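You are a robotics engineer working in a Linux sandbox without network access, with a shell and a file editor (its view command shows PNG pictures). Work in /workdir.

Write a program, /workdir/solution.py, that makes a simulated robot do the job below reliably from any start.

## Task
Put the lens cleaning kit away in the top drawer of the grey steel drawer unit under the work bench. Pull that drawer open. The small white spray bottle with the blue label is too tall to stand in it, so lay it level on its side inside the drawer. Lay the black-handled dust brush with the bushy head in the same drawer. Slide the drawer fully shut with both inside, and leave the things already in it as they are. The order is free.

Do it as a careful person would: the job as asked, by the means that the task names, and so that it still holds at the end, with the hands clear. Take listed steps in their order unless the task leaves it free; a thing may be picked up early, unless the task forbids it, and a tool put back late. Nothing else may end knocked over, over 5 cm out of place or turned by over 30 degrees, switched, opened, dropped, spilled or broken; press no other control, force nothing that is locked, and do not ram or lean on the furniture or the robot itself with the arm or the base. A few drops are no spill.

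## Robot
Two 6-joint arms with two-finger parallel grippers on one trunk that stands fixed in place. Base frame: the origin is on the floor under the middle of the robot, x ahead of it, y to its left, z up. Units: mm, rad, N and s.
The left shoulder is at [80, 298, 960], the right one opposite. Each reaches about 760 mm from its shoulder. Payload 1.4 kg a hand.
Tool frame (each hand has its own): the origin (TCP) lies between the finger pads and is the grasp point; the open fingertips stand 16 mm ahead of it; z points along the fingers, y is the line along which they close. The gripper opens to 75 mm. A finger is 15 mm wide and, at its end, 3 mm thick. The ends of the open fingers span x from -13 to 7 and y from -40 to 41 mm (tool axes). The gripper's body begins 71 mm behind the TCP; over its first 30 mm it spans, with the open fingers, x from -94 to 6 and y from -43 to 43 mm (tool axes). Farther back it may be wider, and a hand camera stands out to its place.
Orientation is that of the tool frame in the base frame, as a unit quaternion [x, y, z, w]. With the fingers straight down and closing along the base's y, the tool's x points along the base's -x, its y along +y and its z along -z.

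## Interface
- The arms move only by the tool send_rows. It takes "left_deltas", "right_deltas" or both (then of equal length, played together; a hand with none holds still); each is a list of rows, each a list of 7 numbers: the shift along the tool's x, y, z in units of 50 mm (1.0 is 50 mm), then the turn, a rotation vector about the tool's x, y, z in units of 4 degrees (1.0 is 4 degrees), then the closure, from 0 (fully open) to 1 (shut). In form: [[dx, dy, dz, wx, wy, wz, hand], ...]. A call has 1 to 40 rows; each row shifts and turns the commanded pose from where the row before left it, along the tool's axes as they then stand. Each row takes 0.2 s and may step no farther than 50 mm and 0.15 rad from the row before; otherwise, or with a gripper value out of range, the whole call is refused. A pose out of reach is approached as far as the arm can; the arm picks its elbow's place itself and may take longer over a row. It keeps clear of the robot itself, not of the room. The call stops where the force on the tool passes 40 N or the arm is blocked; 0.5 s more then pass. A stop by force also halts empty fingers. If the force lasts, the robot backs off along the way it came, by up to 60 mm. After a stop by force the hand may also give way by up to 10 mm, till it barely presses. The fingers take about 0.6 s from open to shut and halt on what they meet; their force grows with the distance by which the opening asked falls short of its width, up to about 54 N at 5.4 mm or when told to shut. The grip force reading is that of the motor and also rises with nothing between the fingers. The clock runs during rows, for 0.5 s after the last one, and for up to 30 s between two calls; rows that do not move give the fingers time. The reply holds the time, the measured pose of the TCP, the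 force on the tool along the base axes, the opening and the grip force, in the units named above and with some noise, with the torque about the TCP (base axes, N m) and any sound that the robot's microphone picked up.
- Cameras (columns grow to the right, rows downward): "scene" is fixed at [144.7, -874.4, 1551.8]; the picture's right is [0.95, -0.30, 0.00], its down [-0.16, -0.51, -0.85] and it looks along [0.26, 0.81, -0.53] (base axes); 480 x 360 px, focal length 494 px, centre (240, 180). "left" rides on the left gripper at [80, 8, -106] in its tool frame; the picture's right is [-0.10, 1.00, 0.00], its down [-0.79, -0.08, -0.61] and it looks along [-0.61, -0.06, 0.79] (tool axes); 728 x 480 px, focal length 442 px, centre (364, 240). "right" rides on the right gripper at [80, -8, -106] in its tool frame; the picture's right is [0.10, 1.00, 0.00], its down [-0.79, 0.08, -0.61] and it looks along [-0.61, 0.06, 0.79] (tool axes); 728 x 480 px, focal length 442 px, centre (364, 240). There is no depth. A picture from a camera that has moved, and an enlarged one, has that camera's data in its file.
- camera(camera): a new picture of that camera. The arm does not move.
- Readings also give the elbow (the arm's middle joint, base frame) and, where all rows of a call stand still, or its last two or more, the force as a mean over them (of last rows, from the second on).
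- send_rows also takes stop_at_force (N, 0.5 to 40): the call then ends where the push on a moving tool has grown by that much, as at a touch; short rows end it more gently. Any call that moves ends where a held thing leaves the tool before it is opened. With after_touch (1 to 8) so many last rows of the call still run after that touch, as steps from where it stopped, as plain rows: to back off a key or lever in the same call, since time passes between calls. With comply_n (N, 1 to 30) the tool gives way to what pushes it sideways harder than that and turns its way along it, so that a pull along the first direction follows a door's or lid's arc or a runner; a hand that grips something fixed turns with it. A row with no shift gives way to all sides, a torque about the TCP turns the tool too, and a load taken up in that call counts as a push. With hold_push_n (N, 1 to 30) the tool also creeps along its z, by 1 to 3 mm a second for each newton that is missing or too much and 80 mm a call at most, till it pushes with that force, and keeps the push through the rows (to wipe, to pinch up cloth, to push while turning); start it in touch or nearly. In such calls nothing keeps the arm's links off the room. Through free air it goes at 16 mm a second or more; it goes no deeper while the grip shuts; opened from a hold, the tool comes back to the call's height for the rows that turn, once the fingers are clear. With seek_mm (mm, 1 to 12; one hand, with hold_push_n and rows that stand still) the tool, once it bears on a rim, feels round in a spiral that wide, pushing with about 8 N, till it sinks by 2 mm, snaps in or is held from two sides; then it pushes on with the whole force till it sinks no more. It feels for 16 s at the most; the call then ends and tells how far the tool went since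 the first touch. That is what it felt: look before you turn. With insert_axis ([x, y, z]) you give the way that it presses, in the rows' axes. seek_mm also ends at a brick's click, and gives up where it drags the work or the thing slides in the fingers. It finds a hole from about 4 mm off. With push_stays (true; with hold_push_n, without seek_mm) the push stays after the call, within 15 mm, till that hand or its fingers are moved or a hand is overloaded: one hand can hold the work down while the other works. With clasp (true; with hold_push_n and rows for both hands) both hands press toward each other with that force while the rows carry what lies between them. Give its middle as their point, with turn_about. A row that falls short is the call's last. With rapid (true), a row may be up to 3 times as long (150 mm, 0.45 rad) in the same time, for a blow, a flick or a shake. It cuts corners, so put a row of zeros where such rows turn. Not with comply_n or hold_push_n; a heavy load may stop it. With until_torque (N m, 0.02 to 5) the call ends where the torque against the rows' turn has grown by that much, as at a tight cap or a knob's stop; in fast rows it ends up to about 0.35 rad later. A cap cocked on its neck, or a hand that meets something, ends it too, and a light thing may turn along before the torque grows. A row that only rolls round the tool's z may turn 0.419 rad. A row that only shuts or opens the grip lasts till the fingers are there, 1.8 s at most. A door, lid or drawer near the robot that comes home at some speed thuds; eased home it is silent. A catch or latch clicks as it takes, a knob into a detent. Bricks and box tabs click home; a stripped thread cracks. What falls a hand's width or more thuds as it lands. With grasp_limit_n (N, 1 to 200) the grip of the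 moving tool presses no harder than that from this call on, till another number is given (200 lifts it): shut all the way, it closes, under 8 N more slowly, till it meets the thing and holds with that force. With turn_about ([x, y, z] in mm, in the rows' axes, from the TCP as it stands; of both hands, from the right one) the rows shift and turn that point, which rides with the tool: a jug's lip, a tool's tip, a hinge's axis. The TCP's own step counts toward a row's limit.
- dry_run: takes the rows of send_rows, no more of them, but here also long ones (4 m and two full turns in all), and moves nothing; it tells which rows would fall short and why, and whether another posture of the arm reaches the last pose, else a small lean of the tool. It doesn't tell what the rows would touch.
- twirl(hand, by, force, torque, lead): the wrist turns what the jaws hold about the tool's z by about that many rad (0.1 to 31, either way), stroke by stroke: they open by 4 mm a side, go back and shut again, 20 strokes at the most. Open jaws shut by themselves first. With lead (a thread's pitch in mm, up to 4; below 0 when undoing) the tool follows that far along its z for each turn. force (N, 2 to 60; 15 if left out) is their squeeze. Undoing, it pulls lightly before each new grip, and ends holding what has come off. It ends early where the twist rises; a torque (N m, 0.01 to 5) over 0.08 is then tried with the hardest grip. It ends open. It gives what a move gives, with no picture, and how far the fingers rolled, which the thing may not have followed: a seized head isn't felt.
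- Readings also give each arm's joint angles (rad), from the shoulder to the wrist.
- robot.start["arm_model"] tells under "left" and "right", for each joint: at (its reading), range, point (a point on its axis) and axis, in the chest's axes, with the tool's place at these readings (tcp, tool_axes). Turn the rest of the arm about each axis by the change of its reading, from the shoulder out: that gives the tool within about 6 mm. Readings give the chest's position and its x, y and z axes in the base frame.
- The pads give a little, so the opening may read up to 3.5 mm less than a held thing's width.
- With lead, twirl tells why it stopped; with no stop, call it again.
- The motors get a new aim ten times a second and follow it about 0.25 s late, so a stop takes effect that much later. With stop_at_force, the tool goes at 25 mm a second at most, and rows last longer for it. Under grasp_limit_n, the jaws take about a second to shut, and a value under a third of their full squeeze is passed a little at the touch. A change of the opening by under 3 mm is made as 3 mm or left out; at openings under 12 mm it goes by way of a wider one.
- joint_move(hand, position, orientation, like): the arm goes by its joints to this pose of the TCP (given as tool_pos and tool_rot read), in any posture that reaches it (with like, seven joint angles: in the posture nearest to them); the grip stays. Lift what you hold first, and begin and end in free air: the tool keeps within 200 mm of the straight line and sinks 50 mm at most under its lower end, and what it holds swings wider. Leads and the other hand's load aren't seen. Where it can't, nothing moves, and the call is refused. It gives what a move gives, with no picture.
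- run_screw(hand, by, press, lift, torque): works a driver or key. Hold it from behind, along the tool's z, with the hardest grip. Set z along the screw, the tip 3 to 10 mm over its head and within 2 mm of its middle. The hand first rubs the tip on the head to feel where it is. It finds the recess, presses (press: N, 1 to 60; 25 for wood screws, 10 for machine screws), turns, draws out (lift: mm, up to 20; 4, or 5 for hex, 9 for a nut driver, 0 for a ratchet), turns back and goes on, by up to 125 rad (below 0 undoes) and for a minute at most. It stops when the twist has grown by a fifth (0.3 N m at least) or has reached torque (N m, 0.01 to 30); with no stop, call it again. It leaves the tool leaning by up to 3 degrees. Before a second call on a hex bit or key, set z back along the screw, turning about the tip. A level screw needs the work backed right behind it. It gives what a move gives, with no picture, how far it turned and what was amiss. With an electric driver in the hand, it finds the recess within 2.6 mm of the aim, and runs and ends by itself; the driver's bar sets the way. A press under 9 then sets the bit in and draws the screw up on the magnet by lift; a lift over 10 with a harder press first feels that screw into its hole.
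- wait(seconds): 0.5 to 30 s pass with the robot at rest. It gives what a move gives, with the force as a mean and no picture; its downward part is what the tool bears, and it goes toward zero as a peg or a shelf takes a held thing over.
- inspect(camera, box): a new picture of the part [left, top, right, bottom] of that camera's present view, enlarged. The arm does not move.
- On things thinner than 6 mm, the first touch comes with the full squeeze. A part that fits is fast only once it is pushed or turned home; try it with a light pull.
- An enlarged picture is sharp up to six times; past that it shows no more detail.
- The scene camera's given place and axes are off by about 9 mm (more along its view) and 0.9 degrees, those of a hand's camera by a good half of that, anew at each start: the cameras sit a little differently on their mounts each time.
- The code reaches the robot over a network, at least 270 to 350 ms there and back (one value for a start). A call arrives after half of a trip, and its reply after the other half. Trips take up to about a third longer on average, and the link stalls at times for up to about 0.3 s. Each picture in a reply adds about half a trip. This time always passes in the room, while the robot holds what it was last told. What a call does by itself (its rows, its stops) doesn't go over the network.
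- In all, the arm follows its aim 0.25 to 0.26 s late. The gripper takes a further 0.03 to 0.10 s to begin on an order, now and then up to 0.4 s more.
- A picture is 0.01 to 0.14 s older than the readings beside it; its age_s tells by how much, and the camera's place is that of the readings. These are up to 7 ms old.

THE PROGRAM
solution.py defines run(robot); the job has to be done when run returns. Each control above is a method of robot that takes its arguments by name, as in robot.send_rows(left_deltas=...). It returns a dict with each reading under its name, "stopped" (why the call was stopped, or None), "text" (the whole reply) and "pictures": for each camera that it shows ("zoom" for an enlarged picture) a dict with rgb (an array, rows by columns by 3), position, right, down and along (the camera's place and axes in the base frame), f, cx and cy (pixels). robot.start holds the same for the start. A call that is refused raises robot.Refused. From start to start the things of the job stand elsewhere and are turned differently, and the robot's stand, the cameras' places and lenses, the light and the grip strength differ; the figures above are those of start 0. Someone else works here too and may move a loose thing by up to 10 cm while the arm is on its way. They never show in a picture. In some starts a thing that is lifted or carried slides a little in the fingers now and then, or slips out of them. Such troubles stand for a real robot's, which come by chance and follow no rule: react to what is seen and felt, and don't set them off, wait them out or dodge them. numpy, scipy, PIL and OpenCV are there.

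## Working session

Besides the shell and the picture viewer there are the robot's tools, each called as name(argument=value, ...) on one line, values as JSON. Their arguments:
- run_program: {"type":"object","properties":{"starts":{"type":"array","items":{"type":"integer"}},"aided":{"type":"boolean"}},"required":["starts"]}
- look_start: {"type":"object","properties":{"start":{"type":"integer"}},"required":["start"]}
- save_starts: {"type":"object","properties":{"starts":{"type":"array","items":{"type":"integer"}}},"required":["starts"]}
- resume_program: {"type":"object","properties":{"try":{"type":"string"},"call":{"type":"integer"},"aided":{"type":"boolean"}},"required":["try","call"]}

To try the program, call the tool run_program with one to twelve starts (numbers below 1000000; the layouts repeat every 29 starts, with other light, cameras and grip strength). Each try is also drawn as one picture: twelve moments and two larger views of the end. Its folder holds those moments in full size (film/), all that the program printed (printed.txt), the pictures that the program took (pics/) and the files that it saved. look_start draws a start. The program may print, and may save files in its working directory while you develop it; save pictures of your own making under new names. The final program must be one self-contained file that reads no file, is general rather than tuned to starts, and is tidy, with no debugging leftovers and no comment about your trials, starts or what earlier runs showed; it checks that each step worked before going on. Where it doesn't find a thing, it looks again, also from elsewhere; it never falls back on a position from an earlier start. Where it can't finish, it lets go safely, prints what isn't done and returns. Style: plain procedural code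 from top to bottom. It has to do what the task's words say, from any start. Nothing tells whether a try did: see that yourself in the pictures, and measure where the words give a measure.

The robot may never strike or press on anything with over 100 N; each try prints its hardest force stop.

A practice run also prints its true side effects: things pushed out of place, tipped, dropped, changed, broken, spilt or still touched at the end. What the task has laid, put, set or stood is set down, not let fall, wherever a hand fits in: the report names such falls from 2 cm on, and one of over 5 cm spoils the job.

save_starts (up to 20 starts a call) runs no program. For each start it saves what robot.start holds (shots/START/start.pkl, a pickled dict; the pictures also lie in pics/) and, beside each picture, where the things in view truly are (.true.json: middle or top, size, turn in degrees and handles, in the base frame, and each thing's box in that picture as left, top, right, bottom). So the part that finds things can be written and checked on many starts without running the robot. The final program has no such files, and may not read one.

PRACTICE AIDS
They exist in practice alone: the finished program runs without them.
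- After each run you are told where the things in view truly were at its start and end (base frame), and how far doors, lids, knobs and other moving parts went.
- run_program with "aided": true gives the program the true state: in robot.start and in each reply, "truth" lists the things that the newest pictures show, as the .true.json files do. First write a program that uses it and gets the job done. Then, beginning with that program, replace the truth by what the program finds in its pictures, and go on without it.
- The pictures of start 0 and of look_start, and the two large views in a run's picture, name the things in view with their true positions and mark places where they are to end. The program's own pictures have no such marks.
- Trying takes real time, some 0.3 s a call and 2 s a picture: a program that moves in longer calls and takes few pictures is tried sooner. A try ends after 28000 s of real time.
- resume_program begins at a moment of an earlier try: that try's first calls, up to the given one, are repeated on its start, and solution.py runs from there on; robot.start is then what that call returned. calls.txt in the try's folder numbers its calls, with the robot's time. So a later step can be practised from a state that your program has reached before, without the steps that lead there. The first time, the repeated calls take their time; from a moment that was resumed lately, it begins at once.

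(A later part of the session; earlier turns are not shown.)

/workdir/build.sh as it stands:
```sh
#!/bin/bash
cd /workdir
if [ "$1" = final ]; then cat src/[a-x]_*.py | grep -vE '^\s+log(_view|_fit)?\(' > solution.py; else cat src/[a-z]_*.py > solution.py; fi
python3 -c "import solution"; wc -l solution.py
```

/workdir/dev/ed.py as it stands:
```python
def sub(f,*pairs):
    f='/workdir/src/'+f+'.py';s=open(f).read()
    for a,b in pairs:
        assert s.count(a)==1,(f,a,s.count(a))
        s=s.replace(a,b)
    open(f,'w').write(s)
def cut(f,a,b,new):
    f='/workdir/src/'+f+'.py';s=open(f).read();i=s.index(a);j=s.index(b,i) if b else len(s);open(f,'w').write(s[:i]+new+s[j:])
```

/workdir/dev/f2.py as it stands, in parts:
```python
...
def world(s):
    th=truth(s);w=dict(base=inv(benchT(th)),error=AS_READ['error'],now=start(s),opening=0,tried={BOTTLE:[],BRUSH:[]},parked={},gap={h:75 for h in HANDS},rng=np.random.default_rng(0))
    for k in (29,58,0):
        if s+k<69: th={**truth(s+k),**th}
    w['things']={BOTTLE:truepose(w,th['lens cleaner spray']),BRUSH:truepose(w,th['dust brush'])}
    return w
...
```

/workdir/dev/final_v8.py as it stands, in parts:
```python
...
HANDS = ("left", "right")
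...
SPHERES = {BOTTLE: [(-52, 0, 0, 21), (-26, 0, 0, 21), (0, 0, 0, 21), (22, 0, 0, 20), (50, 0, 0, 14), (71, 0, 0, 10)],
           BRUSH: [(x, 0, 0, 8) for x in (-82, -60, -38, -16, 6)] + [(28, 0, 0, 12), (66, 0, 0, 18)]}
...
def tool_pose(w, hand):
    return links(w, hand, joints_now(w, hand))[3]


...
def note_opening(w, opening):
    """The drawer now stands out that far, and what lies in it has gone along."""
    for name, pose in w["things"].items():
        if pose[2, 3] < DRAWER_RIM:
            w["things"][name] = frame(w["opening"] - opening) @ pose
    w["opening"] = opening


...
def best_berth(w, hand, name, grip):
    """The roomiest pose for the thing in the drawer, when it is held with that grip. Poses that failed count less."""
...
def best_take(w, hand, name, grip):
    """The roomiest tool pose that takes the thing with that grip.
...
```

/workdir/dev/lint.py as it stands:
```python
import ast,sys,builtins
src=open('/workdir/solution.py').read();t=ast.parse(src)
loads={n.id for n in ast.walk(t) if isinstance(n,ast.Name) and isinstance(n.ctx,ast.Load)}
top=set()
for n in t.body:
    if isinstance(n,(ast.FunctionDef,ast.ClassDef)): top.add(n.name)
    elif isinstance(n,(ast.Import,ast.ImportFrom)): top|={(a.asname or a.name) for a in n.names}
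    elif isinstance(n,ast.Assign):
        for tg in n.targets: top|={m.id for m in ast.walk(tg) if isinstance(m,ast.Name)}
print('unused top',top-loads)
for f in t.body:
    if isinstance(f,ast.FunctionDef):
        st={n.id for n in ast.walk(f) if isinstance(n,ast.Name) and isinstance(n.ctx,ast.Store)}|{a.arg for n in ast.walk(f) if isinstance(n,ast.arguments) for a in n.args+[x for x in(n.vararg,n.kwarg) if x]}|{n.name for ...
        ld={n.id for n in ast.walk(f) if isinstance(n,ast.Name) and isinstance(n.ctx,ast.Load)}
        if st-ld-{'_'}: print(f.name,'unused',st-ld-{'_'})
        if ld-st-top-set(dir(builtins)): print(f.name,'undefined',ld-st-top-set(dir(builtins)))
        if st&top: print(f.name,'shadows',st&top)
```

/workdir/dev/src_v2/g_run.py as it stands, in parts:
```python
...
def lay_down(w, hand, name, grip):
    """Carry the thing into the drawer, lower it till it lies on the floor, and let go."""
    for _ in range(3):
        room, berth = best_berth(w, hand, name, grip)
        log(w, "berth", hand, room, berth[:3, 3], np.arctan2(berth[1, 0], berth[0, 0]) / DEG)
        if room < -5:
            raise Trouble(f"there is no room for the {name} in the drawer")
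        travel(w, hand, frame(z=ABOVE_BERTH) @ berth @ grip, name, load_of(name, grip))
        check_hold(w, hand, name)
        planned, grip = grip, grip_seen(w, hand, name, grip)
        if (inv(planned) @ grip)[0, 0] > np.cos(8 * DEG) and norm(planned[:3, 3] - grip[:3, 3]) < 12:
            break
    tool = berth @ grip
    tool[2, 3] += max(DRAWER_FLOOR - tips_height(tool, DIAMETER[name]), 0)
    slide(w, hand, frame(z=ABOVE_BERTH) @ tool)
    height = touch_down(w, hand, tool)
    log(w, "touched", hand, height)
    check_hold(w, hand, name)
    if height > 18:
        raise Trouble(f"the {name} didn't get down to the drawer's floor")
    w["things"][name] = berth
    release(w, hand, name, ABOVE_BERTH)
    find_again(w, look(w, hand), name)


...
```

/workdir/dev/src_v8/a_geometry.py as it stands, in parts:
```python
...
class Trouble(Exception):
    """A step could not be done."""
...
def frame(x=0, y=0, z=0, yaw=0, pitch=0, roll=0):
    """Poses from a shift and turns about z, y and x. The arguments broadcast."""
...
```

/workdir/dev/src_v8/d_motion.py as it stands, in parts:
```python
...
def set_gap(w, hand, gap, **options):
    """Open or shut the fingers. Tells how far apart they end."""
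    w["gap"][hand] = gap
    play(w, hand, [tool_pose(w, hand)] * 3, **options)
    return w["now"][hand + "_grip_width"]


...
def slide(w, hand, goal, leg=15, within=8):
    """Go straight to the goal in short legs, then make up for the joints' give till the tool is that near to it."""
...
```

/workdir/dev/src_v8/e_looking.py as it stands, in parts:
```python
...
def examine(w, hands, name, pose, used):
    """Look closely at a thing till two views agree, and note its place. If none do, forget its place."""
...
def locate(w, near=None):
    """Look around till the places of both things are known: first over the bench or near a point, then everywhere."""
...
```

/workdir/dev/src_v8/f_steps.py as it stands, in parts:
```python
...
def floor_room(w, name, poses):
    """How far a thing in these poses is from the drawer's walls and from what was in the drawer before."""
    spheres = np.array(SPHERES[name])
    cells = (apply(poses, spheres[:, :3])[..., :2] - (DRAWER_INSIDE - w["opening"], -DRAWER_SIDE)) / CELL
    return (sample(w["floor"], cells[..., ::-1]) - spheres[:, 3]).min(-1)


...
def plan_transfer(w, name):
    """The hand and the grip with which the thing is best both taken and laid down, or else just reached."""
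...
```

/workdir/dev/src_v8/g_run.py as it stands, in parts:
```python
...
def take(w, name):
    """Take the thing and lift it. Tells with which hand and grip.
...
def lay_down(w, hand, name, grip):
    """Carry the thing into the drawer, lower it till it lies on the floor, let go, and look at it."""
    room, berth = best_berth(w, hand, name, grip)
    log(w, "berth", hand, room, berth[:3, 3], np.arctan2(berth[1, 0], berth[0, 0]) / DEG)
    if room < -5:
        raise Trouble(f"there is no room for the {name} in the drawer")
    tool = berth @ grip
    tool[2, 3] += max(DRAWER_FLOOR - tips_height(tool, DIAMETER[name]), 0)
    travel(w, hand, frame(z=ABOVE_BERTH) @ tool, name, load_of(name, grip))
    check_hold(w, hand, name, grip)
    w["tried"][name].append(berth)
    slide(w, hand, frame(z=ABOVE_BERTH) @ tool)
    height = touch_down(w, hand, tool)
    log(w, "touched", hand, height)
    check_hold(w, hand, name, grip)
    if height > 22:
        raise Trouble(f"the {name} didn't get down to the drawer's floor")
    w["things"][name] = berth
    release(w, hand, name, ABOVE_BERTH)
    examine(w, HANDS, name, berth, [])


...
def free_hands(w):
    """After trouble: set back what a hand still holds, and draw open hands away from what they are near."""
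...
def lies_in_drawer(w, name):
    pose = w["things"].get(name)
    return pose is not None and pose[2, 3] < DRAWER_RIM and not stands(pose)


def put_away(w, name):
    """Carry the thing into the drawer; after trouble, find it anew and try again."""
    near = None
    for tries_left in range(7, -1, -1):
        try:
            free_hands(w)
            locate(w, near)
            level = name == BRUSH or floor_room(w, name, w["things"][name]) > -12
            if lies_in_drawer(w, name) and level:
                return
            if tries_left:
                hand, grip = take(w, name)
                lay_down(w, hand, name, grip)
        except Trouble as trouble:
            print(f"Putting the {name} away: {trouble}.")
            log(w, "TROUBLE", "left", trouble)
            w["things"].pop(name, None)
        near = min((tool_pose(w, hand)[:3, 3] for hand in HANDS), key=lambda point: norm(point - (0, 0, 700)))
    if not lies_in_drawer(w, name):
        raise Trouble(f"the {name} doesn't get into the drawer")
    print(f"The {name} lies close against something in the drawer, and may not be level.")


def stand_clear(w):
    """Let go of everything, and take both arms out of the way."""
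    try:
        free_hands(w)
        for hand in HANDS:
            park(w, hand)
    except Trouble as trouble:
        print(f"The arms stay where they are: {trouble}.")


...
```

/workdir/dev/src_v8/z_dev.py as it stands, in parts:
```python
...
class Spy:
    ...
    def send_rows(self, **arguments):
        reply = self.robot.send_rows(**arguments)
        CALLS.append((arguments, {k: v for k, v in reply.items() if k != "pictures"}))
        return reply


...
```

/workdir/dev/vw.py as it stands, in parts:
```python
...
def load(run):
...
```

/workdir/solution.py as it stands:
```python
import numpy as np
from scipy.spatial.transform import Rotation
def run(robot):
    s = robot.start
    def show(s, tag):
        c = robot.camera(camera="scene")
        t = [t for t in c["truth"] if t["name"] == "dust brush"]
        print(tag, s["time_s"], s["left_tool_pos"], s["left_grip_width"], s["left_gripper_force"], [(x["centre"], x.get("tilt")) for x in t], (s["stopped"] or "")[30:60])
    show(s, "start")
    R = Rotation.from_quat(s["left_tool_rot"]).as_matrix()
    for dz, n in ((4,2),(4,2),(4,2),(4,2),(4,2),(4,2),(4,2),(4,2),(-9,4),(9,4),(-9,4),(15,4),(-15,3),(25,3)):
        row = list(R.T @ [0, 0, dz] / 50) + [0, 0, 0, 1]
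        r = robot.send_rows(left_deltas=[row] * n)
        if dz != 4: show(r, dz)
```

resume_program(try="039_start2911", call=229, aided=true)

```text
start 2911: the program ran to its end; ended at 459 s after 21 calls; force stops 0; side effects: brush is still touched; picture: runs/043_start2911/film.png
truly, at the start (base frame, mm): top drawer middle [791.0, 83.0, 560.0], slid to 0.0 (shut 0.0, open 380.0); lens cleaner spray middle [721.0, 224.0, 801.0], turned 89.0 degrees; dust brush middle [694.0, 33.0, 756.0], turned -178.0 degrees; lens cleaner pump head middle [721.0, 224.0, 875.0], slid to -0.0 (shut 0.0, open 5.0)
truly, at the end (base frame, mm): top drawer middle [471.0, 69.0, 560.0], slid to 320.0 (shut 0.0, open 380.0); lens cleaner spray middle [443.0, 110.0, 563.0], turned -21.0 degrees; drawers drawer4 top [494.0, 70.0, 544.0], turned -87.0 degrees; dust brush middle [652.0, 62.0, 859.0], turned 175.0 degrees; small lens hood middle [881.0, 32.0, 757.0], turned -77.0 degrees; camera battery middle [866.0, 176.0, 750.0], turned -67.0 degrees; pen middle [899.0, -40.0, 745.0], turned -3.0 degrees; camera lens cap middle [976.0, 83.0, 772.0], turned -87.0 degrees; red card case lid middle [953.0, 175.0, 754.0], turned to -0.0 degrees (shut 0.0, open 125.0); red card case middle [954.0, 175.0, 746.0], turned -77.0 degrees; large spare cap middle [580.0, -76.0, 548.0], turned -7.0 degrees; lens cleaner pump head middle [417.0, 41.0, 563.0], slid to -0.0 (shut 0.0, open 5.0); gear log book middle [944.0, -150.0, 746.0], turned -91.0 degrees; medium spare cap middle [480.0, -81.0, 548.0], turned -47.0 degrees; compact camera middle [1019.0, 83.0, 775.0], turned -87.0 degrees; camera battery door middle [1036.0, 13.0, 777.0], turned to 0.0 degrees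 (shut 0.0, open 120.0)
truly, parts that move: top drawer slides from 0 (shut) to 380 (open) mm: 0 at the start, 0 to 320 on the way, 320 at the end; lens cleaner pump head slides from 0 (shut) to 5 (open) mm: -0 at the start, -0 to -0 on the way, -0 at the end; red card case lid turns from 0 (shut) to 125 (open) degrees: -0 at the start, -0 to -0 on the way, -0 at the end; second drawer slides from 0 (shut) to 380 (open) mm: 0 at the start, 0 to 0 on the way, 0 at the end; camera battery door turns from 0 (shut) to 120 (open) degrees: 0 at the start, 0 to 0 on the way, 0 at the end
start 436.8 [654.6, 59.4, 757.8] 13.2 28.1 [([654.0, 61.0, 756.0], 1)] 
-9 448.8 [655.1, 58.5, 794.9] 13.2 27.7 [([655.0, 61.0, 793.0], 1)] 
9 450.9 [649.4, 60.3, 805.2] 13.2 28.0 [([650.0, 63.0, 803.0], 2)] 
-9 453.0 [655.4, 58.9, 793.1] 13.2 27.8 [([655.0, 60.0, 792.0], 1)] 
15 455.1 [652.5, 60.1, 831.8] 13.2 27.8 [([652.0, 62.0, 829.0], 1)] 
-15 457.0 [655.7, 57.7, 811.5] 13.2 27.7 [([656.0, 60.0, 810.0], 1)] 
25 458.8 [651.8, 59.7, 861.8] 13.2 27.6 [([652.0, 62.0, 859.0], 1)]
```

```bash
cd /workdir && python3 - <<'E'
s=open('solution.py').read()
s=s[:s.index('    for dz, n in')]+'''    for dz, n in ((9,2),(9,3),(9,2),(-9,4),(15,4)):
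        row = list(R.T @ [0, 0, dz] / 50) + [0, 0, 0, 1]
        r = robot.send_rows(left_deltas=[row] * n)
        show(r, dz)
'''
open('solution.py','w').write(s)
E
```

```text
(no output)
```

resume_program(try="039_start2911", call=229, aided=true)

```text
start 2911: the program ran to its end; ended at 447 s after 11 calls; force stops 0; side effects: brush is still touched; picture: runs/044_start2911/film.png
truly, at the start (base frame, mm): top drawer middle [791.0, 83.0, 560.0], slid to 0.0 (shut 0.0, open 380.0); lens cleaner spray middle [721.0, 224.0, 801.0], turned 89.0 degrees; dust brush middle [694.0, 33.0, 756.0], turned -178.0 degrees; lens cleaner pump head middle [721.0, 224.0, 875.0], slid to -0.0 (shut 0.0, open 5.0)
truly, at the end (base frame, mm): top drawer middle [471.0, 69.0, 560.0], slid to 320.0 (shut 0.0, open 380.0); lens cleaner spray middle [443.0, 110.0, 563.0], turned -21.0 degrees; drawers drawer4 top [494.0, 70.0, 544.0], turned -87.0 degrees; dust brush middle [652.0, 62.0, 827.0], turned 175.0 degrees; small lens hood middle [881.0, 32.0, 757.0], turned -77.0 degrees; camera battery middle [866.0, 176.0, 750.0], turned -67.0 degrees; pen middle [899.0, -40.0, 745.0], turned -3.0 degrees; large spare cap middle [580.0, -76.0, 548.0], turned -7.0 degrees; camera lens cap middle [976.0, 83.0, 772.0], turned -87.0 degrees; red card case lid middle [953.0, 175.0, 754.0], turned to -0.0 degrees (shut 0.0, open 125.0); red card case middle [954.0, 175.0, 746.0], turned -77.0 degrees; lens cleaner pump head middle [417.0, 41.0, 563.0], slid to -0.0 (shut 0.0, open 5.0); medium spare cap middle [480.0, -81.0, 548.0], turned -47.0 degrees; gear log book middle [944.0, -150.0, 746.0], turned -91.0 degrees; compact camera middle [1019.0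, 83.0, 775.0], turned -87.0 degrees; camera battery door middle [1036.0, 13.0, 777.0], turned to 0.0 degrees (shut 0.0, open 120.0)
truly, parts that move: top drawer slides from 0 (shut) to 380 (open) mm: 0 at the start, 0 to 320 on the way, 320 at the end; lens cleaner pump head slides from 0 (shut) to 5 (open) mm: -0 at the start, -0 to -0 on the way, -0 at the end; red card case lid turns from 0 (shut) to 125 (open) degrees: -0 at the start, -0 to -0 on the way, -0 at the end; second drawer slides from 0 (shut) to 380 (open) mm: 0 at the start, 0 to 0 on the way, 0 at the end; camera battery door turns from 0 (shut) to 120 (open) degrees: 0 at the start, 0 to 0 on the way, 0 at the end
start 436.8 [654.6, 59.4, 757.8] 13.2 28.1 [([654.0, 61.0, 756.0], 1)] 
9 438.5 [650.8, 61.2, 760.4] 13.2 27.6 [([650.0, 63.0, 758.0], 1)] 
9 440.3 [649.3, 62.3, 784.6] 13.2 27.9 [([649.0, 64.0, 781.0], 2)] 
9 442.0 [650.0, 61.8, 803.5] 13.2 28.4 [([650.0, 63.0, 801.0], 2)] 
-9 444.1 [654.9, 59.2, 790.9] 13.2 28.2 [([655.0, 61.0, 790.0], 1)] 
15 446.3 [651.4, 59.9, 830.5] 13.2 27.4 [([652.0, 62.0, 827.0], 1)]
```

resume_program(try="039_start2911", call=269, aided=true)

```text
start 2911: the program ran to its end; ended at 520 s after 11 calls; force stops 0; side effects: none; picture: runs/045_start2911/film.png
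truly, at the start (base frame, mm): top drawer middle [791.0, 83.0, 560.0], slid to 0.0 (shut 0.0, open 380.0); lens cleaner spray middle [721.0, 224.0, 801.0], turned 89.0 degrees; dust brush middle [694.0, 33.0, 756.0], turned -178.0 degrees; lens cleaner pump head middle [721.0, 224.0, 875.0], slid to -0.0 (shut 0.0, open 5.0)
truly, at the end (base frame, mm): top drawer middle [471.0, 69.0, 560.0], slid to 320.0 (shut 0.0, open 380.0); lens cleaner spray middle [443.0, 110.0, 563.0], turned -21.0 degrees; drawers drawer4 top [494.0, 70.0, 544.0], turned -87.0 degrees; dust brush middle [667.0, 98.0, 746.0], turned 165.0 degrees; small lens hood middle [881.0, 32.0, 757.0], turned -77.0 degrees; camera battery middle [866.0, 176.0, 750.0], turned -67.0 degrees; pen middle [899.0, -40.0, 745.0], turned -3.0 degrees; camera lens cap middle [976.0, 83.0, 772.0], turned -87.0 degrees; red card case lid middle [953.0, 175.0, 754.0], turned to -0.0 degrees (shut 0.0, open 125.0); red card case middle [954.0, 175.0, 746.0], turned -77.0 degrees; large spare cap middle [580.0, -76.0, 548.0], turned -7.0 degrees; gear log book middle [944.0, -150.0, 746.0], turned -91.0 degrees; compact camera middle [1019.0, 83.0, 775.0], turned -87.0 degrees; lens cleaner pump head middle [417.0, 41.0, 563.0], slid to -0.0 (shut 0.0, open 5.0); medium spare cap middle [480.0, -81.0, 548.0], turned -47.0 degrees; camera battery door middle [1036.0, 13.0, 777.0], turned to 0.0 degrees (shut 0.0, open 120.0)
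truly, parts that move: top drawer slides from 0 (shut) to 380 (open) mm: 0 at the start, 0 to 320 on the way, 320 at the end; lens cleaner pump head slides from 0 (shut) to 5 (open) mm: -0 at the start, -0 to -0 on the way, -0 at the end; red card case lid turns from 0 (shut) to 125 (open) degrees: -0 at the start, -0 to -0 on the way, -0 at the end; second drawer slides from 0 (shut) to 380 (open) mm: 0 at the start, 0 to 0 on the way, 0 at the end; right cupboard door turns from 0 (shut) to 128 (open) degrees: 118 at the start, 118 to 118 on the way, 118 at the end; camera battery door turns from 0 (shut) to 120 (open) degrees: 0 at the start, 0 to 0 on the way, 0 at the end
start 510.3 [657.8, 56.6, 794.7] 0.0 38.5 [([667.0, 98.0, 746.0], 160)] 
9 512.0 [651.9, 59.8, 791.7] 0.0 38.0 [([667.0, 98.0, 746.0], 160)] 
9 513.9 [655.0, 58.3, 820.5] 0.0 38.4 [([667.0, 98.0, 746.0], 160)] 
9 515.6 [654.5, 58.5, 836.8] 0.0 38.9 [([667.0, 98.0, 746.0], 160)] 
-9 517.8 [658.2, 57.2, 823.5] 0.0 38.7 [([667.0, 98.0, 746.0], 160)] 
15 519.9 [658.0, 57.4, 869.4] 0.0 37.9 [([667.0, 98.0, 746.0], 160)]
```

```bash
cd /workdir && python3 - <<'E'
s=open('solution.py').read()
s=s[:s.index('    for dz, n in')]+'''    for k in range(3):
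        show(robot.wait(seconds=0.5), k)
'''
open('solution.py','w').write(s)
E
```

```text
(no output)
```

resume_program(try="039_start2911", call=268, aided=true)

```text
start 2911: the program ran to its end; ended at 514 s after 7 calls; force stops 0; side effects: brush is still touched; picture: runs/046_start2911/film.png
truly, at the start (base frame, mm): top drawer middle [791.0, 83.0, 560.0], slid to 0.0 (shut 0.0, open 380.0); lens cleaner spray middle [721.0, 224.0, 801.0], turned 89.0 degrees; dust brush middle [694.0, 33.0, 756.0], turned -178.0 degrees; lens cleaner pump head middle [721.0, 224.0, 875.0], slid to -0.0 (shut 0.0, open 5.0)
truly, at the end (base frame, mm): top drawer middle [471.0, 69.0, 560.0], slid to 320.0 (shut 0.0, open 380.0); lens cleaner spray middle [443.0, 110.0, 563.0], turned -21.0 degrees; drawers drawer4 top [494.0, 70.0, 544.0], turned -87.0 degrees; dust brush middle [660.0, 58.0, 789.0], turned 175.0 degrees; small lens hood middle [881.0, 32.0, 757.0], turned -77.0 degrees; camera battery middle [866.0, 176.0, 750.0], turned -67.0 degrees; pen middle [899.0, -40.0, 745.0], turned -3.0 degrees; large spare cap middle [580.0, -76.0, 548.0], turned -7.0 degrees; camera lens cap middle [976.0, 83.0, 772.0], turned -87.0 degrees; red card case lid middle [953.0, 175.0, 754.0], turned to -0.0 degrees (shut 0.0, open 125.0); red card case middle [954.0, 175.0, 746.0], turned -77.0 degrees; medium spare cap middle [480.0, -81.0, 548.0], turned -47.0 degrees; lens cleaner pump head middle [417.0, 41.0, 563.0], slid to -0.0 (shut 0.0, open 5.0); gear log book middle [944.0, -150.0, 746.0], turned -91.0 degrees; second drawer middle [790.0, 83.0, 453.0], slid to 0.0 (shut 0.0, open 380.0); compact camera middle [1019.0, 83.0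, 775.0], turned -87.0 degrees
truly, parts that move: top drawer slides from 0 (shut) to 380 (open) mm: 0 at the start, 0 to 320 on the way, 320 at the end; lens cleaner pump head slides from 0 (shut) to 5 (open) mm: -0 at the start, -0 to -0 on the way, -0 at the end; red card case lid turns from 0 (shut) to 125 (open) degrees: -0 at the start, -0 to -0 on the way, -0 at the end; second drawer slides from 0 (shut) to 380 (open) mm: 0 at the start, 0 to 0 on the way, 0 at the end; right cupboard door turns from 0 (shut) to 128 (open) degrees: 118 at the start, 118 to 118 on the way, 118 at the end
start 508.3 [657.8, 56.6, 792.4] 13.2 28.7 [([660.0, 58.0, 789.0], 0)] 
0 510.1 [657.7, 56.7, 792.1] 13.2 28.7 [([660.0, 58.0, 789.0], 0)] 
1 511.9 [657.7, 56.7, 792.1] 13.2 28.7 [([660.0, 58.0, 789.0], 0)] 
2 513.6 [657.7, 56.7, 792.1] 13.2 29.0 [([660.0, 58.0, 789.0], 0)]
```

```bash
cd /workdir/runs && wc -l 046_start2911/calls.txt; diff <(head -268 039_start2911/calls.txt) <(head -268 046_start2911/calls.txt) | grep -E '^[<>]' | sort -k2,2n -s | head -12; diff <(head -269 039_start2911/calls.txt) <(head -269 045_start2911/calls.txt) | head -3; grep -l "left the tool" */log.txt */printed.txt 2>/dev/null | tr '\n' ' '; echo; grep -c "isn't between" 0[2-3]*/printed.txt | grep -v ":0" | tr '\n' ' '
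```

```text
275 046_start2911/calls.txt
< 231 440.2 s send_rows
> 231 439.6 s send_rows
< 232 441.6 s send_rows
> 232 441.0 s send_rows
< 233 442.7 s joint_move
> 233 442.0 s joint_move
< 234 444.4 s send_rows
> 234 443.8 s send_rows
< 235 445.9 s send_rows
> 235 445.2 s send_rows
< 236 447.3 s send_rows
> 236 446.6 s send_rows
231,268c231,268
< 231 440.2 s send_rows
< 232 441.6 s send_rows
012_start1/log.txt 014_start5/log.txt 016_start15/log.txt 017_start90/log.txt 019_start109/log.txt 020_start26/log.txt 026_start1182/log.txt 012_start1/printed.txt 017_start90/printed.txt 019_start109/printed.txt 020_start26/printed.txt 026_start1182/printed.txt 030_start1030/printed.txt 041_start2911/printed.txt 
020_start11/printed.txt:1 021_start1007/printed.txt:1 026_start1187/printed.txt:1 029_start1015/printed.txt:1 030_start1031/printed.txt:1 034_start2031/printed.txt:1 039_start2911/printed.txt:3 
```

```bash
cd /workdir && cp dev/final_v8.py solution.py && cd dev && cat > sl.py <<'E'
from f2 import *
for d in sorted(glob.glob('/workdir/runs/*/calls.pkl')):
    d=os.path.dirname(d)
    try: w=pickle.load(open(d+'/world.pkl','rb'));C=pickle.load(open(d+'/calls.pkl','rb'))
    except Exception as e: continue
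    if 'error' not in w or len(w['error']['left'])!=15: continue
    for h in HANDS:
        t0=None
        for k in range(1,len(C)):
            a,r=C[k];p=C[k-1][1]
            if h+'_deltas' not in a: continue
            shut=a[h+'_deltas'][-1][6]>0.99
            w['now']=r;P=tool_pose(w,h)[:3,3]
            if shut and r[h+'_grip_width']>5 and t0 is None: t0=r['time_s'];P0=P
            if shut and t0 is not None and r[h+'_grip_width']<3:
                print(os.path.basename(d),h,'w',p[h+'_grip_width'],'after %.1f s'%(r['time_s']-t0),'from',P0,'at',P,len(a[h+'_deltas']),(r['stopped'] or '')[:20]);t0=None
            if not shut: t0=None
E
python3 sl.py; cat ../runs/030_start1030/printed.txt | cut -c1-200
```

```text
012_start1 right w 19.4 after 16.1 s from [138.7  -1.8 796.1] at [140.4  -0.7 837.7] 22 
014_start5 right w 13.2 after 5.0 s from [ 163.8 -144.5  764.9] at [ 164.6 -144.7  803.5] 4 stopped in row 4 (ri
017_start90 left w 16.0 after 22.9 s from [ 38.9 106.9 804. ] at [  6.5 167.8 910.2] 40 stopped in row 40 (l
019_start109 left w 14.3 after 8.0 s from [ 68.2 -61.1 755.1] at [   9.1 -108.2  820.8] 40 stopped in row 5 (le
026_start1182 left w 13.4 after 8.2 s from [ 69.6 -59.6 756. ] at [  43.  -131.8  858.9] 40 stopped in row 8 (le
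Putting the spray bottle away: the right arm was stopped (stopped in row 7 (right hand): the held thing left the tool).
Putting the spray bottle away: no hand can reach the spray bottle.
Giving up: the drawer doesn't shut. Not done: shutting the drawer on both things.
```

```bash
cd /workdir && cat dev/y_inject.py; grep -n "^def \|^    \"\"\"" src/e_looking.py | cut -c1-150 | tail -32; sed -n '/^def examine/,/^def opening_by/p' src/e_looking.py | head -120
```

```text
real_lay_down, DONE = lay_down, set()


def lay_down(w, hand, name, grip):
    if name == BOTTLE and "tip" not in DONE:
        DONE.add("tip")
        here = tool_pose(w, hand)
        axis = unit(here[:3, 2] * (1, 1, 0))
        side = np.sign(np.cross(axis, (0, 0, 1)) @ (1, -0.3, 0))
        goal = frame(*here[:3, 3]) @ nudge(np.r_[axis * 0.55 * side, 0, 0, -15]) @ frame(*-here[:3, 3]) @ here
        play(w, hand, line(here, goal))
        set_gap(w, hand, 75)
        draw_back(w, hand, tool_pose(w, hand) @ frame(z=-60))
        raise Trouble("INJECTED")
    real_lay_down(w, hand, name, grip)


real_plan_transfer = plan_transfer


def plan_transfer(w, name):
    if name == BOTTLE and name not in w["disturbed"] and w["things"][name][0, 3] > 100:
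        plans = []
        for heading, tilt in zip(*grid((0, np.pi), np.array((0, 6, 12, -6, -12, 20, -20)) * DEG)):
            grip = aimed(50, 0, 0, heading, tilt) @ frame(z=-6)
            plans += [(best_take(w, hand, name, grip)[0] - 10 * abs(tilt), hand, grip) for hand in HANDS]
        best = max(plans, key=lambda p: p[0])
        if best[0] > -50:
            return best
    return real_plan_transfer(w, name)
8:def look(w, name):
16:def well_seen(w, hand, cameras, points, slant):
17:    """Which points a hand's camera sees well inside its picture, from within that slant of straight above."""
23:def best_viewpoint(w, hand, points, distances, slant, used, variety, axis):
24:    """The tool pose from which a hand's camera best sees the points.
27:    """
45:def look_at(w, hands, points, distances, slant, used=(), variety=5, axis=(0, 0, 0)):
46:    """A view of the points, by whichever of the hands is better placed."""
62:def find_stand(w):
63:    """Find the bench and the drawers, if need be with the hands raised and turned to look elsewhere."""
75:def calibrate(w):
76:    """Look at the drawers from several postures of each arm, to learn the stand and the arms' errors."""
96:def examine(w, hands, name, pose, used):
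97:    """Look closely at a thing till two views agree, and note its place. If none do, forget its place."""
111:def locate(w, near=None):
112:    """Look around till the places of both things are known: first over the bench or near a point, then everywhere."""
135:def floor_points(w):
141:def map_floor(w):
142:    """Look into the open drawer, and note for each cell of its floor how far the bare floor reaches around it."""
162:def opening_by_label(w):
163:    """How far the drawer stands out, by its label against those of the drawers under it; or None."""
182:def opening_by_front(w, felt):
183:    """How far the drawer stands out, by where the wooden floor begins beyond its front, seen from above; or None.
186:    """
def examine(w, hands, name, pose, used):
    """Look closely at a thing till two views agree, and note its place. If none do, forget its place."""
    for _ in range(3):
        points = points_along(name, frame(*grid((-20, 20), (-20, 20))) @ pose).reshape(-1, 3)
        used.append(look_at(w, hands, points, (230, 420), (60 if stands(pose) else 50) * DEG, used, 3, pose[:3, 0]))
        expected, pose = pose, find_thing(w, used[-1], name, 0.55, pose)
        log(w, "examined", used[-1]["name"], name, None if pose is None else pose[:3, 3] - expected[:3, 3])
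        if alike(expected, pose, 35):
            w["things"][name] = pose
            return
        w["things"].pop(name, None)
        if pose is None:
            return


def locate(w, near=None):
    """Look around till the places of both things are known: first over the bench or near a point, then everywhere."""
    spots, used = surfaces(w, 35) + (0, 0, 25), []
    spots = spots[spots[:, 0] < 260]
    on_bench = spots[:, 2] > BENCH_TOP
    unseen = on_bench if near is None else norm(spots[:, :2] - near[:2], axis=1) < 190
    while len(w["things"]) < len(SPHERES):
        missing = [name for name in SPHERES if name not in w["things"]]
        if len(used) == 12:
            raise Lost(f"the {missing[0]} can't be found")
        if len(used) == 6:
            w["disturbed"].update(missing)
        possible = on_bench | bool(w["disturbed"] & set(missing))
        unseen = unseen & possible if (unseen & possible).sum() > 12 and len(used) % 4 < 3 else possible
        view = look_at(w, HANDS, spots[unseen], (300, 520), 55 * DEG, used, axis=(0, 0, 0.6 * (BOTTLE in missing)))
        used.append(view)
        unseen &= ~well_seen(w, view["name"], camera_of(w, view), spots, 55 * DEG)
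        for name in missing:
            pose = find_thing(w, view, name, max(0.74 - 0.03 * len(used), 0.58))
            if pose is not None:
                examine(w, HANDS, name, pose, [view])
        log(w, "survey", view["name"], unseen.mean(), list(w["things"]))


def floor_points(w):
    x, y = np.meshgrid(np.arange(DRAWER_INSIDE - w["opening"], 45, CELL),
                       np.arange(-DRAWER_SIDE, DRAWER_SIDE + 1, CELL), indexing="ij")
    return np.dstack([x, y, 0 * x + DRAWER_FLOOR + 3])


def map_floor(w):
    """Look into the open drawer, and note for each cell of its floor how far the bare floor reaches around it."""
    cells, used = floor_points(w), []
    seen, taken = np.zeros((2,) + cells.shape[:2], bool)
    while len(used) < 2 or len(used) < 5 and seen.mean() < 0.85:
        view = look_at(w, HANDS, cells[~seen] if len(used) != 1 else cells.reshape(-1, 3), (330, 520), 55 * DEG, used)
        used.append(view)
        camera = camera_of(w, view)
        visible = in_sight(view, camera, cells, solids(w) + trunk_blocks(w["base"]))
        if visible.sum() > 300:
            light = sample(view["light"], project(view, camera, cells))
            light[~visible] = np.median(light[visible])
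            taken |= visible & ~seen & (light < median_filter(light, 35) - 0.4)
            seen |= visible
    patch = np.ones((5, 5), np.uint8)
    taken = cv2.morphologyEx(taken.astype(np.uint8), cv2.MORPH_OPEN, patch)
    taken |= cv2.erode((~seen).astype(np.uint8), patch, iterations=2)
    w["floor"] = CELL * cv2.distanceTransform(np.pad(1 - taken[1:-1, 1:-1], 1), cv2.DIST_L2, 5)
    log(w, "floor", view["name"], len(used), seen.mean() * 100, w["floor"].max())


def opening_by_label(w):
```

```bash
cd /workdir/dev && python3 - <<'E'
from ed import *
sub('g_run',('''    """Carry the thing into the drawer, lower it till it lies on the floor, let go, and look at it."""''',
'''    """Carry the thing into the drawer, lower it till it lies on the floor, and let go."""'''),
('''    examine(w, HANDS, name, berth, [])
''',''))
cut('g_run','def put_away','def stand_clear','''def may_stay(w, name, laid):
    """Whether a thing in the drawer is best left as it lies.

    The bottle has to lie on the bare floor. What has slipped in is laid down anew, if a hand fits in.
    """
    room = floor_room(w, name, w["things"][name])
    if name == BOTTLE and room < -12:
        return False
    return laid or room < 0 or plan_transfer(w, name)[0] < 0


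def put_away(w, name):
    """Carry the thing into the drawer and look at it; after trouble, find it anew and try again."""
    near, laid = None, False
    for tries_left in range(7, -1, -1):
        try:
            free_hands(w)
            locate(w, near)
            if lies_in_drawer(w, name) and may_stay(w, name, laid):
                return
            if tries_left:
                laid = False
                hand, grip = take(w, name)
                lay_down(w, hand, name, grip)
                laid = True
                examine(w, HANDS, name, w["things"][name], [])
        except Trouble as trouble:
            print(f"Putting the {name} away: {trouble}.")
            log(w, "TROUBLE", "left", trouble)
            w["things"].pop(name, None)
        near = min((tool_pose(w, hand)[:3, 3] for hand in HANDS), key=lambda point: norm(point - (0, 0, 700)))
    if not lies_in_drawer(w, name):
        raise Trouble(f"the {name} doesn't get into the drawer")
    print(f"The {name} is in the drawer, but may not lie as it should.")


''')
open('y_drop.py','w').write('''

real_touch_down, DONE = touch_down, set()


def touch_down(w, hand, tool):
    if hand in w["held"] and w["held"][hand][0] not in DONE and tool[2, 3] < 700:
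        DONE.add(w["held"][hand][0])
        slide(w, hand, frame(z=80) @ tool)
        set_gap(w, hand, 60)
        set_gap(w, hand, 0)
        raise Trouble("INJECTED")
    return real_touch_down(w, hand, tool)
''')
E
cd .. && cp dev/y_drop.py src/ && ./build.sh && rm src/y_drop.py
```

```text
1745 solution.py
```

run_program(starts=[0,4,9,13,18,27])

```text
start 0: the program ran to its end; ended at 635 s after 307 calls; force stops 0; side effects: none; picture: runs/047_start0/film.png
truly, at the start (base frame, mm): top drawer middle [654.0, 396.0, 560.0], slid to 0.0 (shut 0.0, open 380.0); lens cleaner spray middle [541.0, 434.0, 801.0], turned -60.0 degrees; dust brush middle [629.0, 226.0, 756.0], turned -159.0 degrees; lens cleaner pump head middle [541.0, 434.0, 875.0], slid to -0.0 (shut 0.0, open 5.0)
truly, at the end (base frame, mm): top drawer middle [653.0, 395.0, 560.0], slid to 0.4 (shut 0.0, open 380.0)
truly, parts that move: top drawer slides from 0 (shut) to 380 (open) mm: 0 at the start, 0 to 311.1 on the way, 0.4 at the end; lens cleaner pump head slides from 0 (shut) to 5 (open) mm: -0 at the start, -0 to -0 on the way, -0 at the end; cupboard wing latch turns from 0 (shut) to 90 (open) degrees: 90 at the start, 90 to 90 on the way, 90 at the end; second drawer slides from 0 (shut) to 380 (open) mm: 0 at the start, 0 to 0 on the way, 0 at the end; third drawer slides from 0 (shut) to 380 (open) mm: 0 at the start, 0 to 0 on the way, 0 at the end; red card case lid turns from 0 (shut) to 125 (open) degrees: -0 at the start, -0 to -0 on the way, -0 at the end; right cupboard door turns from 0 (shut) to 128 (open) degrees: 118 at the start, 118 to 118 on the way, 118 at the end; shutter button slides from 0 (shut) to 2 (open) mm: -0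 at the start, -0 to -0 on the way, -0 at the end
Putting the spray bottle away: INJECTED.
Putting the dust brush away: INJECTED.

start 4: the program ran to its end; ended at 674 s after 332 calls; force stops 0; side effects: brush was dropped, not set down; dust brush was let fall 7 cm into its place; picture: runs/047_start4/film.png
truly, at the start (base frame, mm): top drawer middle [754.0, 4.0, 560.0], slid to 0.0 (shut 0.0, open 380.0); lens cleaner spray middle [713.0, 180.0, 801.0], turned -154.0 degrees; dust brush middle [643.0, -138.0, 756.0], turned -8.0 degrees; lens cleaner pump head middle [713.0, 180.0, 875.0], slid to -0.0 (shut 0.0, open 5.0)
truly, at the end (base frame, mm): top drawer middle [754.0, 4.0, 560.0], slid to 0.0 (shut 0.0, open 380.0)
truly, parts that move: top drawer slides from 0 (shut) to 380 (open) mm: 0 at the start, 0 to 314.2 on the way, 0 at the end; lens cleaner pump head slides from 0 (shut) to 5 (open) mm: -0 at the start, -0 to -0 on the way, -0 at the end; cupboard wing latch turns from 0 (shut) to 90 (open) degrees: 90 at the start, 90 to 90 on the way, 90 at the end; second drawer slides from 0 (shut) to 380 (open) mm: 0 at the start, 0 to 0 on the way, 0 at the end; third drawer slides from 0 (shut) to 380 (open) mm: 0 at the start, 0 to 0 on the way, 0 at the end; red card case lid turns from 0 (shut) to 125 (open) degrees: -0 at the start, -0 to -0 on the way, -0 at the end; right cupboard door turns from 0 (shut) to 128 (open) degrees: 118 at the start, 118 to 118 on the way, 118 at the end; shutter button slides from 0 (shut) to 2 (open) mm: -0 at the start, -0 to -0 on the way, -0 at the end
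Putting the spray bottle away: INJECTED.
Putting the dust brush away: INJECTED.

start 9: the program ran to its end; ended at 535 s after 246 calls; force stops 0; side effects: spray was dropped, not set down; brush was dropped, not set down; lens cleaner spray was let fall 5 cm into its place; dust brush was let fall 8 cm into its place; picture: runs/047_start9/film.png
truly, at the start (base frame, mm): top drawer middle [661.0, 183.0, 560.0], slid to 0.0 (shut 0.0, open 380.0); lens cleaner spray middle [557.0, 17.0, 801.0], turned 128.0 degrees; dust brush middle [614.0, 128.0, 756.0], turned 172.0 degrees; reportage lens front cap middle [276.0, 762.0, 829.0], turned -36.0 degrees; right cupboard door middle [624.0, 502.0, 990.0], turned to 118.0 degrees (shut 0.0, open 128.0); lens cleaner pump head middle [557.0, 17.0, 875.0], slid to -0.0 (shut 0.0, open 5.0); wide-angle lens front cap middle [165.0, 745.0, 841.0], turned -24.0 degrees; camera battery middle [652.0, 302.0, 750.0], turned -24.0 degrees
truly, at the end (base frame, mm): top drawer middle [661.0, 183.0, 560.0], slid to 0.1 (shut 0.0, open 380.0); lens cleaner spray middle [623.0, 144.0, 563.0], turned -133.0 degrees; dust brush middle [643.0, 186.0, 556.0], turned 135.0 degrees; right cupboard door middle [624.0, 502.0, 990.0], turned to 118.0 degrees (shut 0.0, open 128.0)
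truly, parts that move: top drawer slides from 0 (shut) to 380 (open) mm: 0 at the start, 0 to 314.3 on the way, 0.1 at the end; right cupboard door turns from 0 (shut) to 128 (open) degrees: 118 at the start, 118 to 118 on the way, 118 at the end; lens cleaner pump head slides from 0 (shut) to 5 (open) mm: -0 at the start, -0 to -0 on the way, -0 at the end; second drawer slides from 0 (shut) to 380 (open) mm: 0 at the start, 0 to 0 on the way, 0 at the end; third drawer slides from 0 (shut) to 380 (open) mm: 0 at the start, 0 to 0 on the way, 0 at the end; red card case lid turns from 0 (shut) to 125 (open) degrees: -0 at the start, -0 to -0 on the way, -0 at the end; cupboard wing latch turns from 0 (shut) to 90 (open) degrees: 90 at the start, 90 to 90 on the way, 90 at the end; camera power dial turns from 0 (shut) to 45 (open) degrees: 0 at the start, 0 to 0 on the way, 0 at the end
Putting the spray bottle away: INJECTED.
Putting the dust brush away: INJECTED.

start 13: the program ran to its end; ended at 645 s after 305 calls; force stops 0; side effects: spray was dropped, not set down; lens cleaner spray was let fall 7 cm into its place; picture: runs/047_start13/film.png
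truly, at the start (base frame, mm): top drawer middle [653.0, -241.0, 560.0], slid to 0.0 (shut 0.0, open 380.0); lens cleaner spray middle [611.0, -8.0, 801.0], turned -52.0 degrees; dust brush middle [606.0, -198.0, 756.0], turned 23.0 degrees; gear log book middle [552.0, -502.0, 746.0], turned -146.0 degrees; lens cleaner pump head middle [611.0, -8.0, 875.0], slid to -0.0 (shut 0.0, open 5.0); pen middle [616.0, -401.0, 745.0], turned -58.0 degrees; small lens hood middle [664.0, -344.0, 757.0], turned -132.0 degrees
truly, at the end (base frame, mm): top drawer middle [653.0, -241.0, 560.0], slid to 0.1 (shut 0.0, open 380.0)
truly, parts that move: top drawer slides from 0 (shut) to 380 (open) mm: 0 at the start, 0 to 313.5 on the way, 0.1 at the end; lens cleaner pump head slides from 0 (shut) to 5 (open) mm: -0 at the start, -0 to -0 on the way, -0 at the end; second drawer slides from 0 (shut) to 380 (open) mm: 0 at the start, 0 to 0 on the way, 0 at the end; third drawer slides from 0 (shut) to 380 (open) mm: 0 at the start, 0 to 0 on the way, 0 at the end; red card case lid turns from 0 (shut) to 125 (open) degrees: -0 at the start, -0 to -0 on the way, -0 at the end; camera power dial turns from 0 (shut) to 45 (open) degrees: 0 at the start, 0 to 0 on the way, 0 at the end; right cupboard door turns from 0 (shut) to 128 (open) degrees: 118 at the start, 118 to 118 on the way, 118 at the end; camera battery door turns from 0 (shut) to 120 (open) degrees: 0 at the start, 0 to 0 on the way, 0 at the end
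Putting the spray bottle away: INJECTED.
Putting the dust brush away: INJECTED.

start 18: the program ran to its end; ended at 663 s after 359 calls; force stops 0; side effects: brush was dropped, not set down; dust brush was let fall 7 cm into its place; picture: runs/047_start18/film.png
truly, at the start (base frame, mm): top drawer middle [719.0, -286.0, 560.0], slid to 0.0 (shut 0.0, open 380.0); lens cleaner spray middle [735.0, -113.0, 801.0], turned -56.0 degrees; dust brush middle [636.0, -239.0, 756.0], turned -140.0 degrees
truly, at the end (base frame, mm): top drawer middle [719.0, -285.0, 560.0], slid to 0.6 (shut 0.0, open 380.0)
truly, parts that move: top drawer slides from 0 (shut) to 380 (open) mm: 0 at the start, 0 to 315.5 on the way, 0.6 at the end; lens cleaner pump head slides from 0 (shut) to 5 (open) mm: -0 at the start, -0 to -0 on the way, -0 at the end; second drawer slides from 0 (shut) to 380 (open) mm: 0 at the start, 0 to 0 on the way, 0 at the end; third drawer slides from 0 (shut) to 380 (open) mm: 0 at the start, 0 to 0 on the way, 0 at the end; red card case lid turns from 0 (shut) to 125 (open) degrees: -0 at the start, -0 to -0 on the way, -0 at the end; camera battery door turns from 0 (shut) to 120 (open) degrees: 0 at the start, 0 to 0 on the way, 0 at the end; right cupboard door turns from 0 (shut) to 128 (open) degrees: 118 at the start, 118 to 118 on the way, 118 at the end; shutter button slides from 0 (shut) to 2 (open) mm: -0 at the start, -0 to -0 on the way, -0 at the end
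Putting the spray bottle away: INJECTED.
Putting the dust brush away: the dust brush isn't between the fingers.
Putting the dust brush away: INJECTED.

start 27: the program ran to its end; ended at 605 s after 306 calls; force stops 0; side effects: none; picture: runs/047_start27/film.png
truly, at the start (base frame, mm): top drawer middle [450.0, -469.0, 560.0], slid to 0.0 (shut 0.0, open 380.0); lens cleaner spray middle [638.0, -315.0, 801.0], turned -172.0 degrees; dust brush middle [384.0, -405.0, 756.0], turned -9.0 degrees; small lens hood middle [403.0, -561.0, 757.0], turned -165.0 degrees; lens cleaner pump head middle [638.0, -315.0, 875.0], slid to -0.0 (shut 0.0, open 5.0); pen middle [331.0, -582.0, 745.0], turned -91.0 degrees; gear log book middle [223.0, -632.0, 746.0], turned -179.0 degrees; camera battery middle [546.0, -540.0, 750.0], turned -155.0 degrees; cupboard wing latch middle [635.0, -535.0, 1172.0], turned to 90.0 degrees (shut 0.0, open 90.0); camera lens cap middle [458.0, -654.0, 772.0], turned -175.0 degrees
truly, at the end (base frame, mm): top drawer middle [450.0, -468.0, 560.0], slid to 0.6 (shut 0.0, open 380.0)
truly, parts that move: top drawer slides from 0 (shut) to 380 (open) mm: 0 at the start, 0 to 317.7 on the way, 0.6 at the end; lens cleaner pump head slides from 0 (shut) to 5 (open) mm: -0 at the start, -0 to -0 on the way, -0 at the end; cupboard wing latch turns from 0 (shut) to 90 (open) degrees: 90 at the start, 90 to 90 on the way, 90 at the end; second drawer slides from 0 (shut) to 380 (open) mm: 0 at the start, 0 to 0 on the way, 0 at the end; third drawer slides from 0 (shut) to 380 (open) mm: 0 at the start, 0 to 0 on the way, 0 at the end; red card case lid turns from 0 (shut) to 125 (open) degrees: -0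 at the start, -0 to -0 on the way, -0 at the end; right cupboard door turns from 0 (shut) to 128 (open) degrees: 118 at the start, 118 to 118 on the way, 118 at the end; camera power dial turns from 0 (shut) to 45 (open) degrees: 0 at the start, 0 to 0 on the way, 0 at the end
Putting the spray bottle away: INJECTED.
Putting the dust brush away: INJECTED.
```

```bash
cd /workdir && cp dev/final_v8.py solution.py; for s in 4 9 13 18; do echo == $s; grep -E "TROUBLE|plan|berth|touched" runs/047_start$s/log.txt | sed -E 's/ F \[.*//' | tr '\n' ';'; echo; done; cd dev; cat > dr6.py <<'E'
from f2 import *
for s in (4,9,13,18,0,27):
    d=f'/workdir/runs/047_start{s}/';w=pickle.load(open(d+'world.pkl','rb'));note_opening(w,315)
    for n in SPHERES:
        p=w['things'][n];r,h,g=plan_transfer(w,n)
        print(s,n,p[:3,3],'floor %.0f plan %.0f'%(floor_room(w,n,p),r),h,*( ('take %.0f berth %.0f along %.0f'%(best_take(w,h,n,g)[0],best_berth(w,h,n,g)[0],g[0,3]),) if h else ()))
E
python3 dr6.py
```

```text
== 4
218s plan left spray bottle 27.4 along 0.0 tilt -32.0 lean 0.0 off 0.0;243s berth left 24.0 [-115.8   70.   563. ] -112.5;268s TROUBLE left INJECTED;296s plan left spray bottle 27.3 along 0.0 tilt 0.0 lean 7.0 off -0.0;318s touched left -0.3;326s berth left 31.0 [-155.8  -10.   563. ] -90.0;350s touched left 0.5;386s plan right dust brush 22.7 along -2.4 tilt 24.0 lean 21.0 off 0.0;409s touched right 0.3;417s berth right 9.3 [-155.8  110.   553. ] 135.0;442s TROUBLE left INJECTED;469s plan right dust brush 16.4 along -1.2 tilt 12.0 lean -7.0 off -0.0;490s touched right 2.5;498s berth right 7.3 [-115.8  110.   553. ] -45.0;531s touched right 3.3;
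== 9
181s plan right spray bottle 27.4 along 0.0 tilt -20.0 lean 0.0 off 0.0;209s berth right 29.2 [-136.1   10.   563. ] -112.5;234s TROUBLE left INJECTED;259s plan right spray bottle 27.8 along 0.0 tilt 0.0 lean 7.0 off 0.0;281s touched right 0.0;289s berth right 26.0 [-156.1   10.   563. ] 90.0;322s touched right 0.5;360s plan left dust brush 28.2 along 2.4 tilt -24.0 lean -0.0 off -0.0;385s touched left -2.7;394s berth left 11.0 [-96.1  30.  553. ] 90.0;416s TROUBLE left INJECTED;
== 13
210s plan left spray bottle 28.1 along 0.0 tilt -20.0 lean -0.0 off 0.0;237s berth left 29.2 [-134.8   10.   563. ] 112.5;261s TROUBLE left INJECTED;287s plan left spray bottle 26.8 along 0.0 tilt 0.0 lean 0.0 off 0.0;310s touched left 0.4;318s berth left 26.0 [-154.8  -10.   563. ] -90.0;353s touched left -0.4;388s plan right dust brush 28.0 along -2.4 tilt 24.0 lean 0.0 off 0.0;415s touched right 0.5;423s berth right 9.5 [-74.8 -10.  553. ] 90.0;442s TROUBLE left INJECTED;481s plan right dust brush 8.7 along -1.2 tilt 12.0 lean -21.0 off -0.0;505s touched right -0.5;512s berth right -3.0 [-174.8  -90.   553. ] 180.0;547s touched right 9.2;
== 18
169s plan right spray bottle 14.5 along 0.0 tilt -32.0 lean 0.0 off 0.0;184s plan right spray bottle 22.8 along 14.0 tilt -25.0 lean 0.0 off 0.0;209s berth right 11.7 [-95.5 -70.  563. ] 180.0;234s TROUBLE left INJECTED;260s plan right spray bottle 20.0 along 0.0 tilt -36.0 lean -7.0 off -0.0;283s touched right -4.3;290s berth right 10.5 [-95.5 -10.  563. ] -157.5;314s touched right -1.2;341s plan right dust brush 27.1 along 2.4 tilt -24.0 lean -7.0 off -0.0;366s touched right -3.5;370s TROUBLE left the dust brush isn't between the fingers;407s plan right dust brush 28.1 along 3.5 tilt -36.0 lean -0.0 off -0.0;432s touched right -2.4;441s berth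 right 12.0 [-195.5   10.   553. ] -90.0;462s TROUBLE left INJECTED;499s plan right dust brush 21.0 along 2.4 tilt -24.0 lean 21.0 off -0.0;525s touched right -1.7;533s berth right 2.1 [-195.5  -10.   553. ] -90.0;556s touched right 1.2;
4 spray bottle [-158.1  -11.2  563.1] floor 48 plan 27 left take 27 berth 28 along 0
4 dust brush [-113.3  116.6  551.8] floor 20 plan 12 right take 13 berth 4 along 0
9 spray bottle [-153.1    3.2  563.8] floor 53 plan 26 right take 26 berth 20 along 0
9 dust brush [-109.1    7.4  553.5] floor 28 plan -2 left take -0 berth 12 along 1
13 spray bottle [-151.1   -6.6  564.1] floor 48 plan 28 left take 28 berth 30 along 0
13 dust brush [-175.9  -94.1  553.6] floor 2 plan 8 left take 10 berth 4 along 1
18 spray bottle [-91.3  -4.  562.5] floor 67 plan 5 right take 13 berth 1 along 0
18 dust brush [-195.8    0.   552.6] floor 46 plan 11 left take 11 berth 11 along -0
0 spray bottle [-156.8  -15.8  562.1] floor 36 plan 27 left take 27 berth 27 along 0
0 dust brush [-152.7  128.8  552.5] floor 30 plan 19 left take 25 berth 11 along 0
27 spray bottle [-157.7   -2.9  563.2] floor 58 plan 27 right take 27 berth 30 along 0
27 dust brush [-74.7  11.4 553.3] floor 41 plan 13 right take 13 berth 11 along -0
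```

```bash
cd /workdir && ls src && ./build.sh final && python3 dev/lint.py; awk 'length>120{print FILENAME": "FNR}' solution.py; grep -n "INJECT\|log(\|open(\|truth" solution.py | cut -c1-110; cp solution.py dev/final_v9.py; rm -rf dev/src_v9; cp -r src dev/src_v9
```

```text
a_geometry.py
b_edges.py
c_bench.py
c_things.py
d_motion.py
e_looking.py
f_steps.py
g_run.py
z_dev.py
1629 solution.py
unused top {'run'}
277:    colour = np.log(cv2.GaussianBlur(picture["rgb"].astype(np.float32), (0, 0), 0.8) + 8)
```

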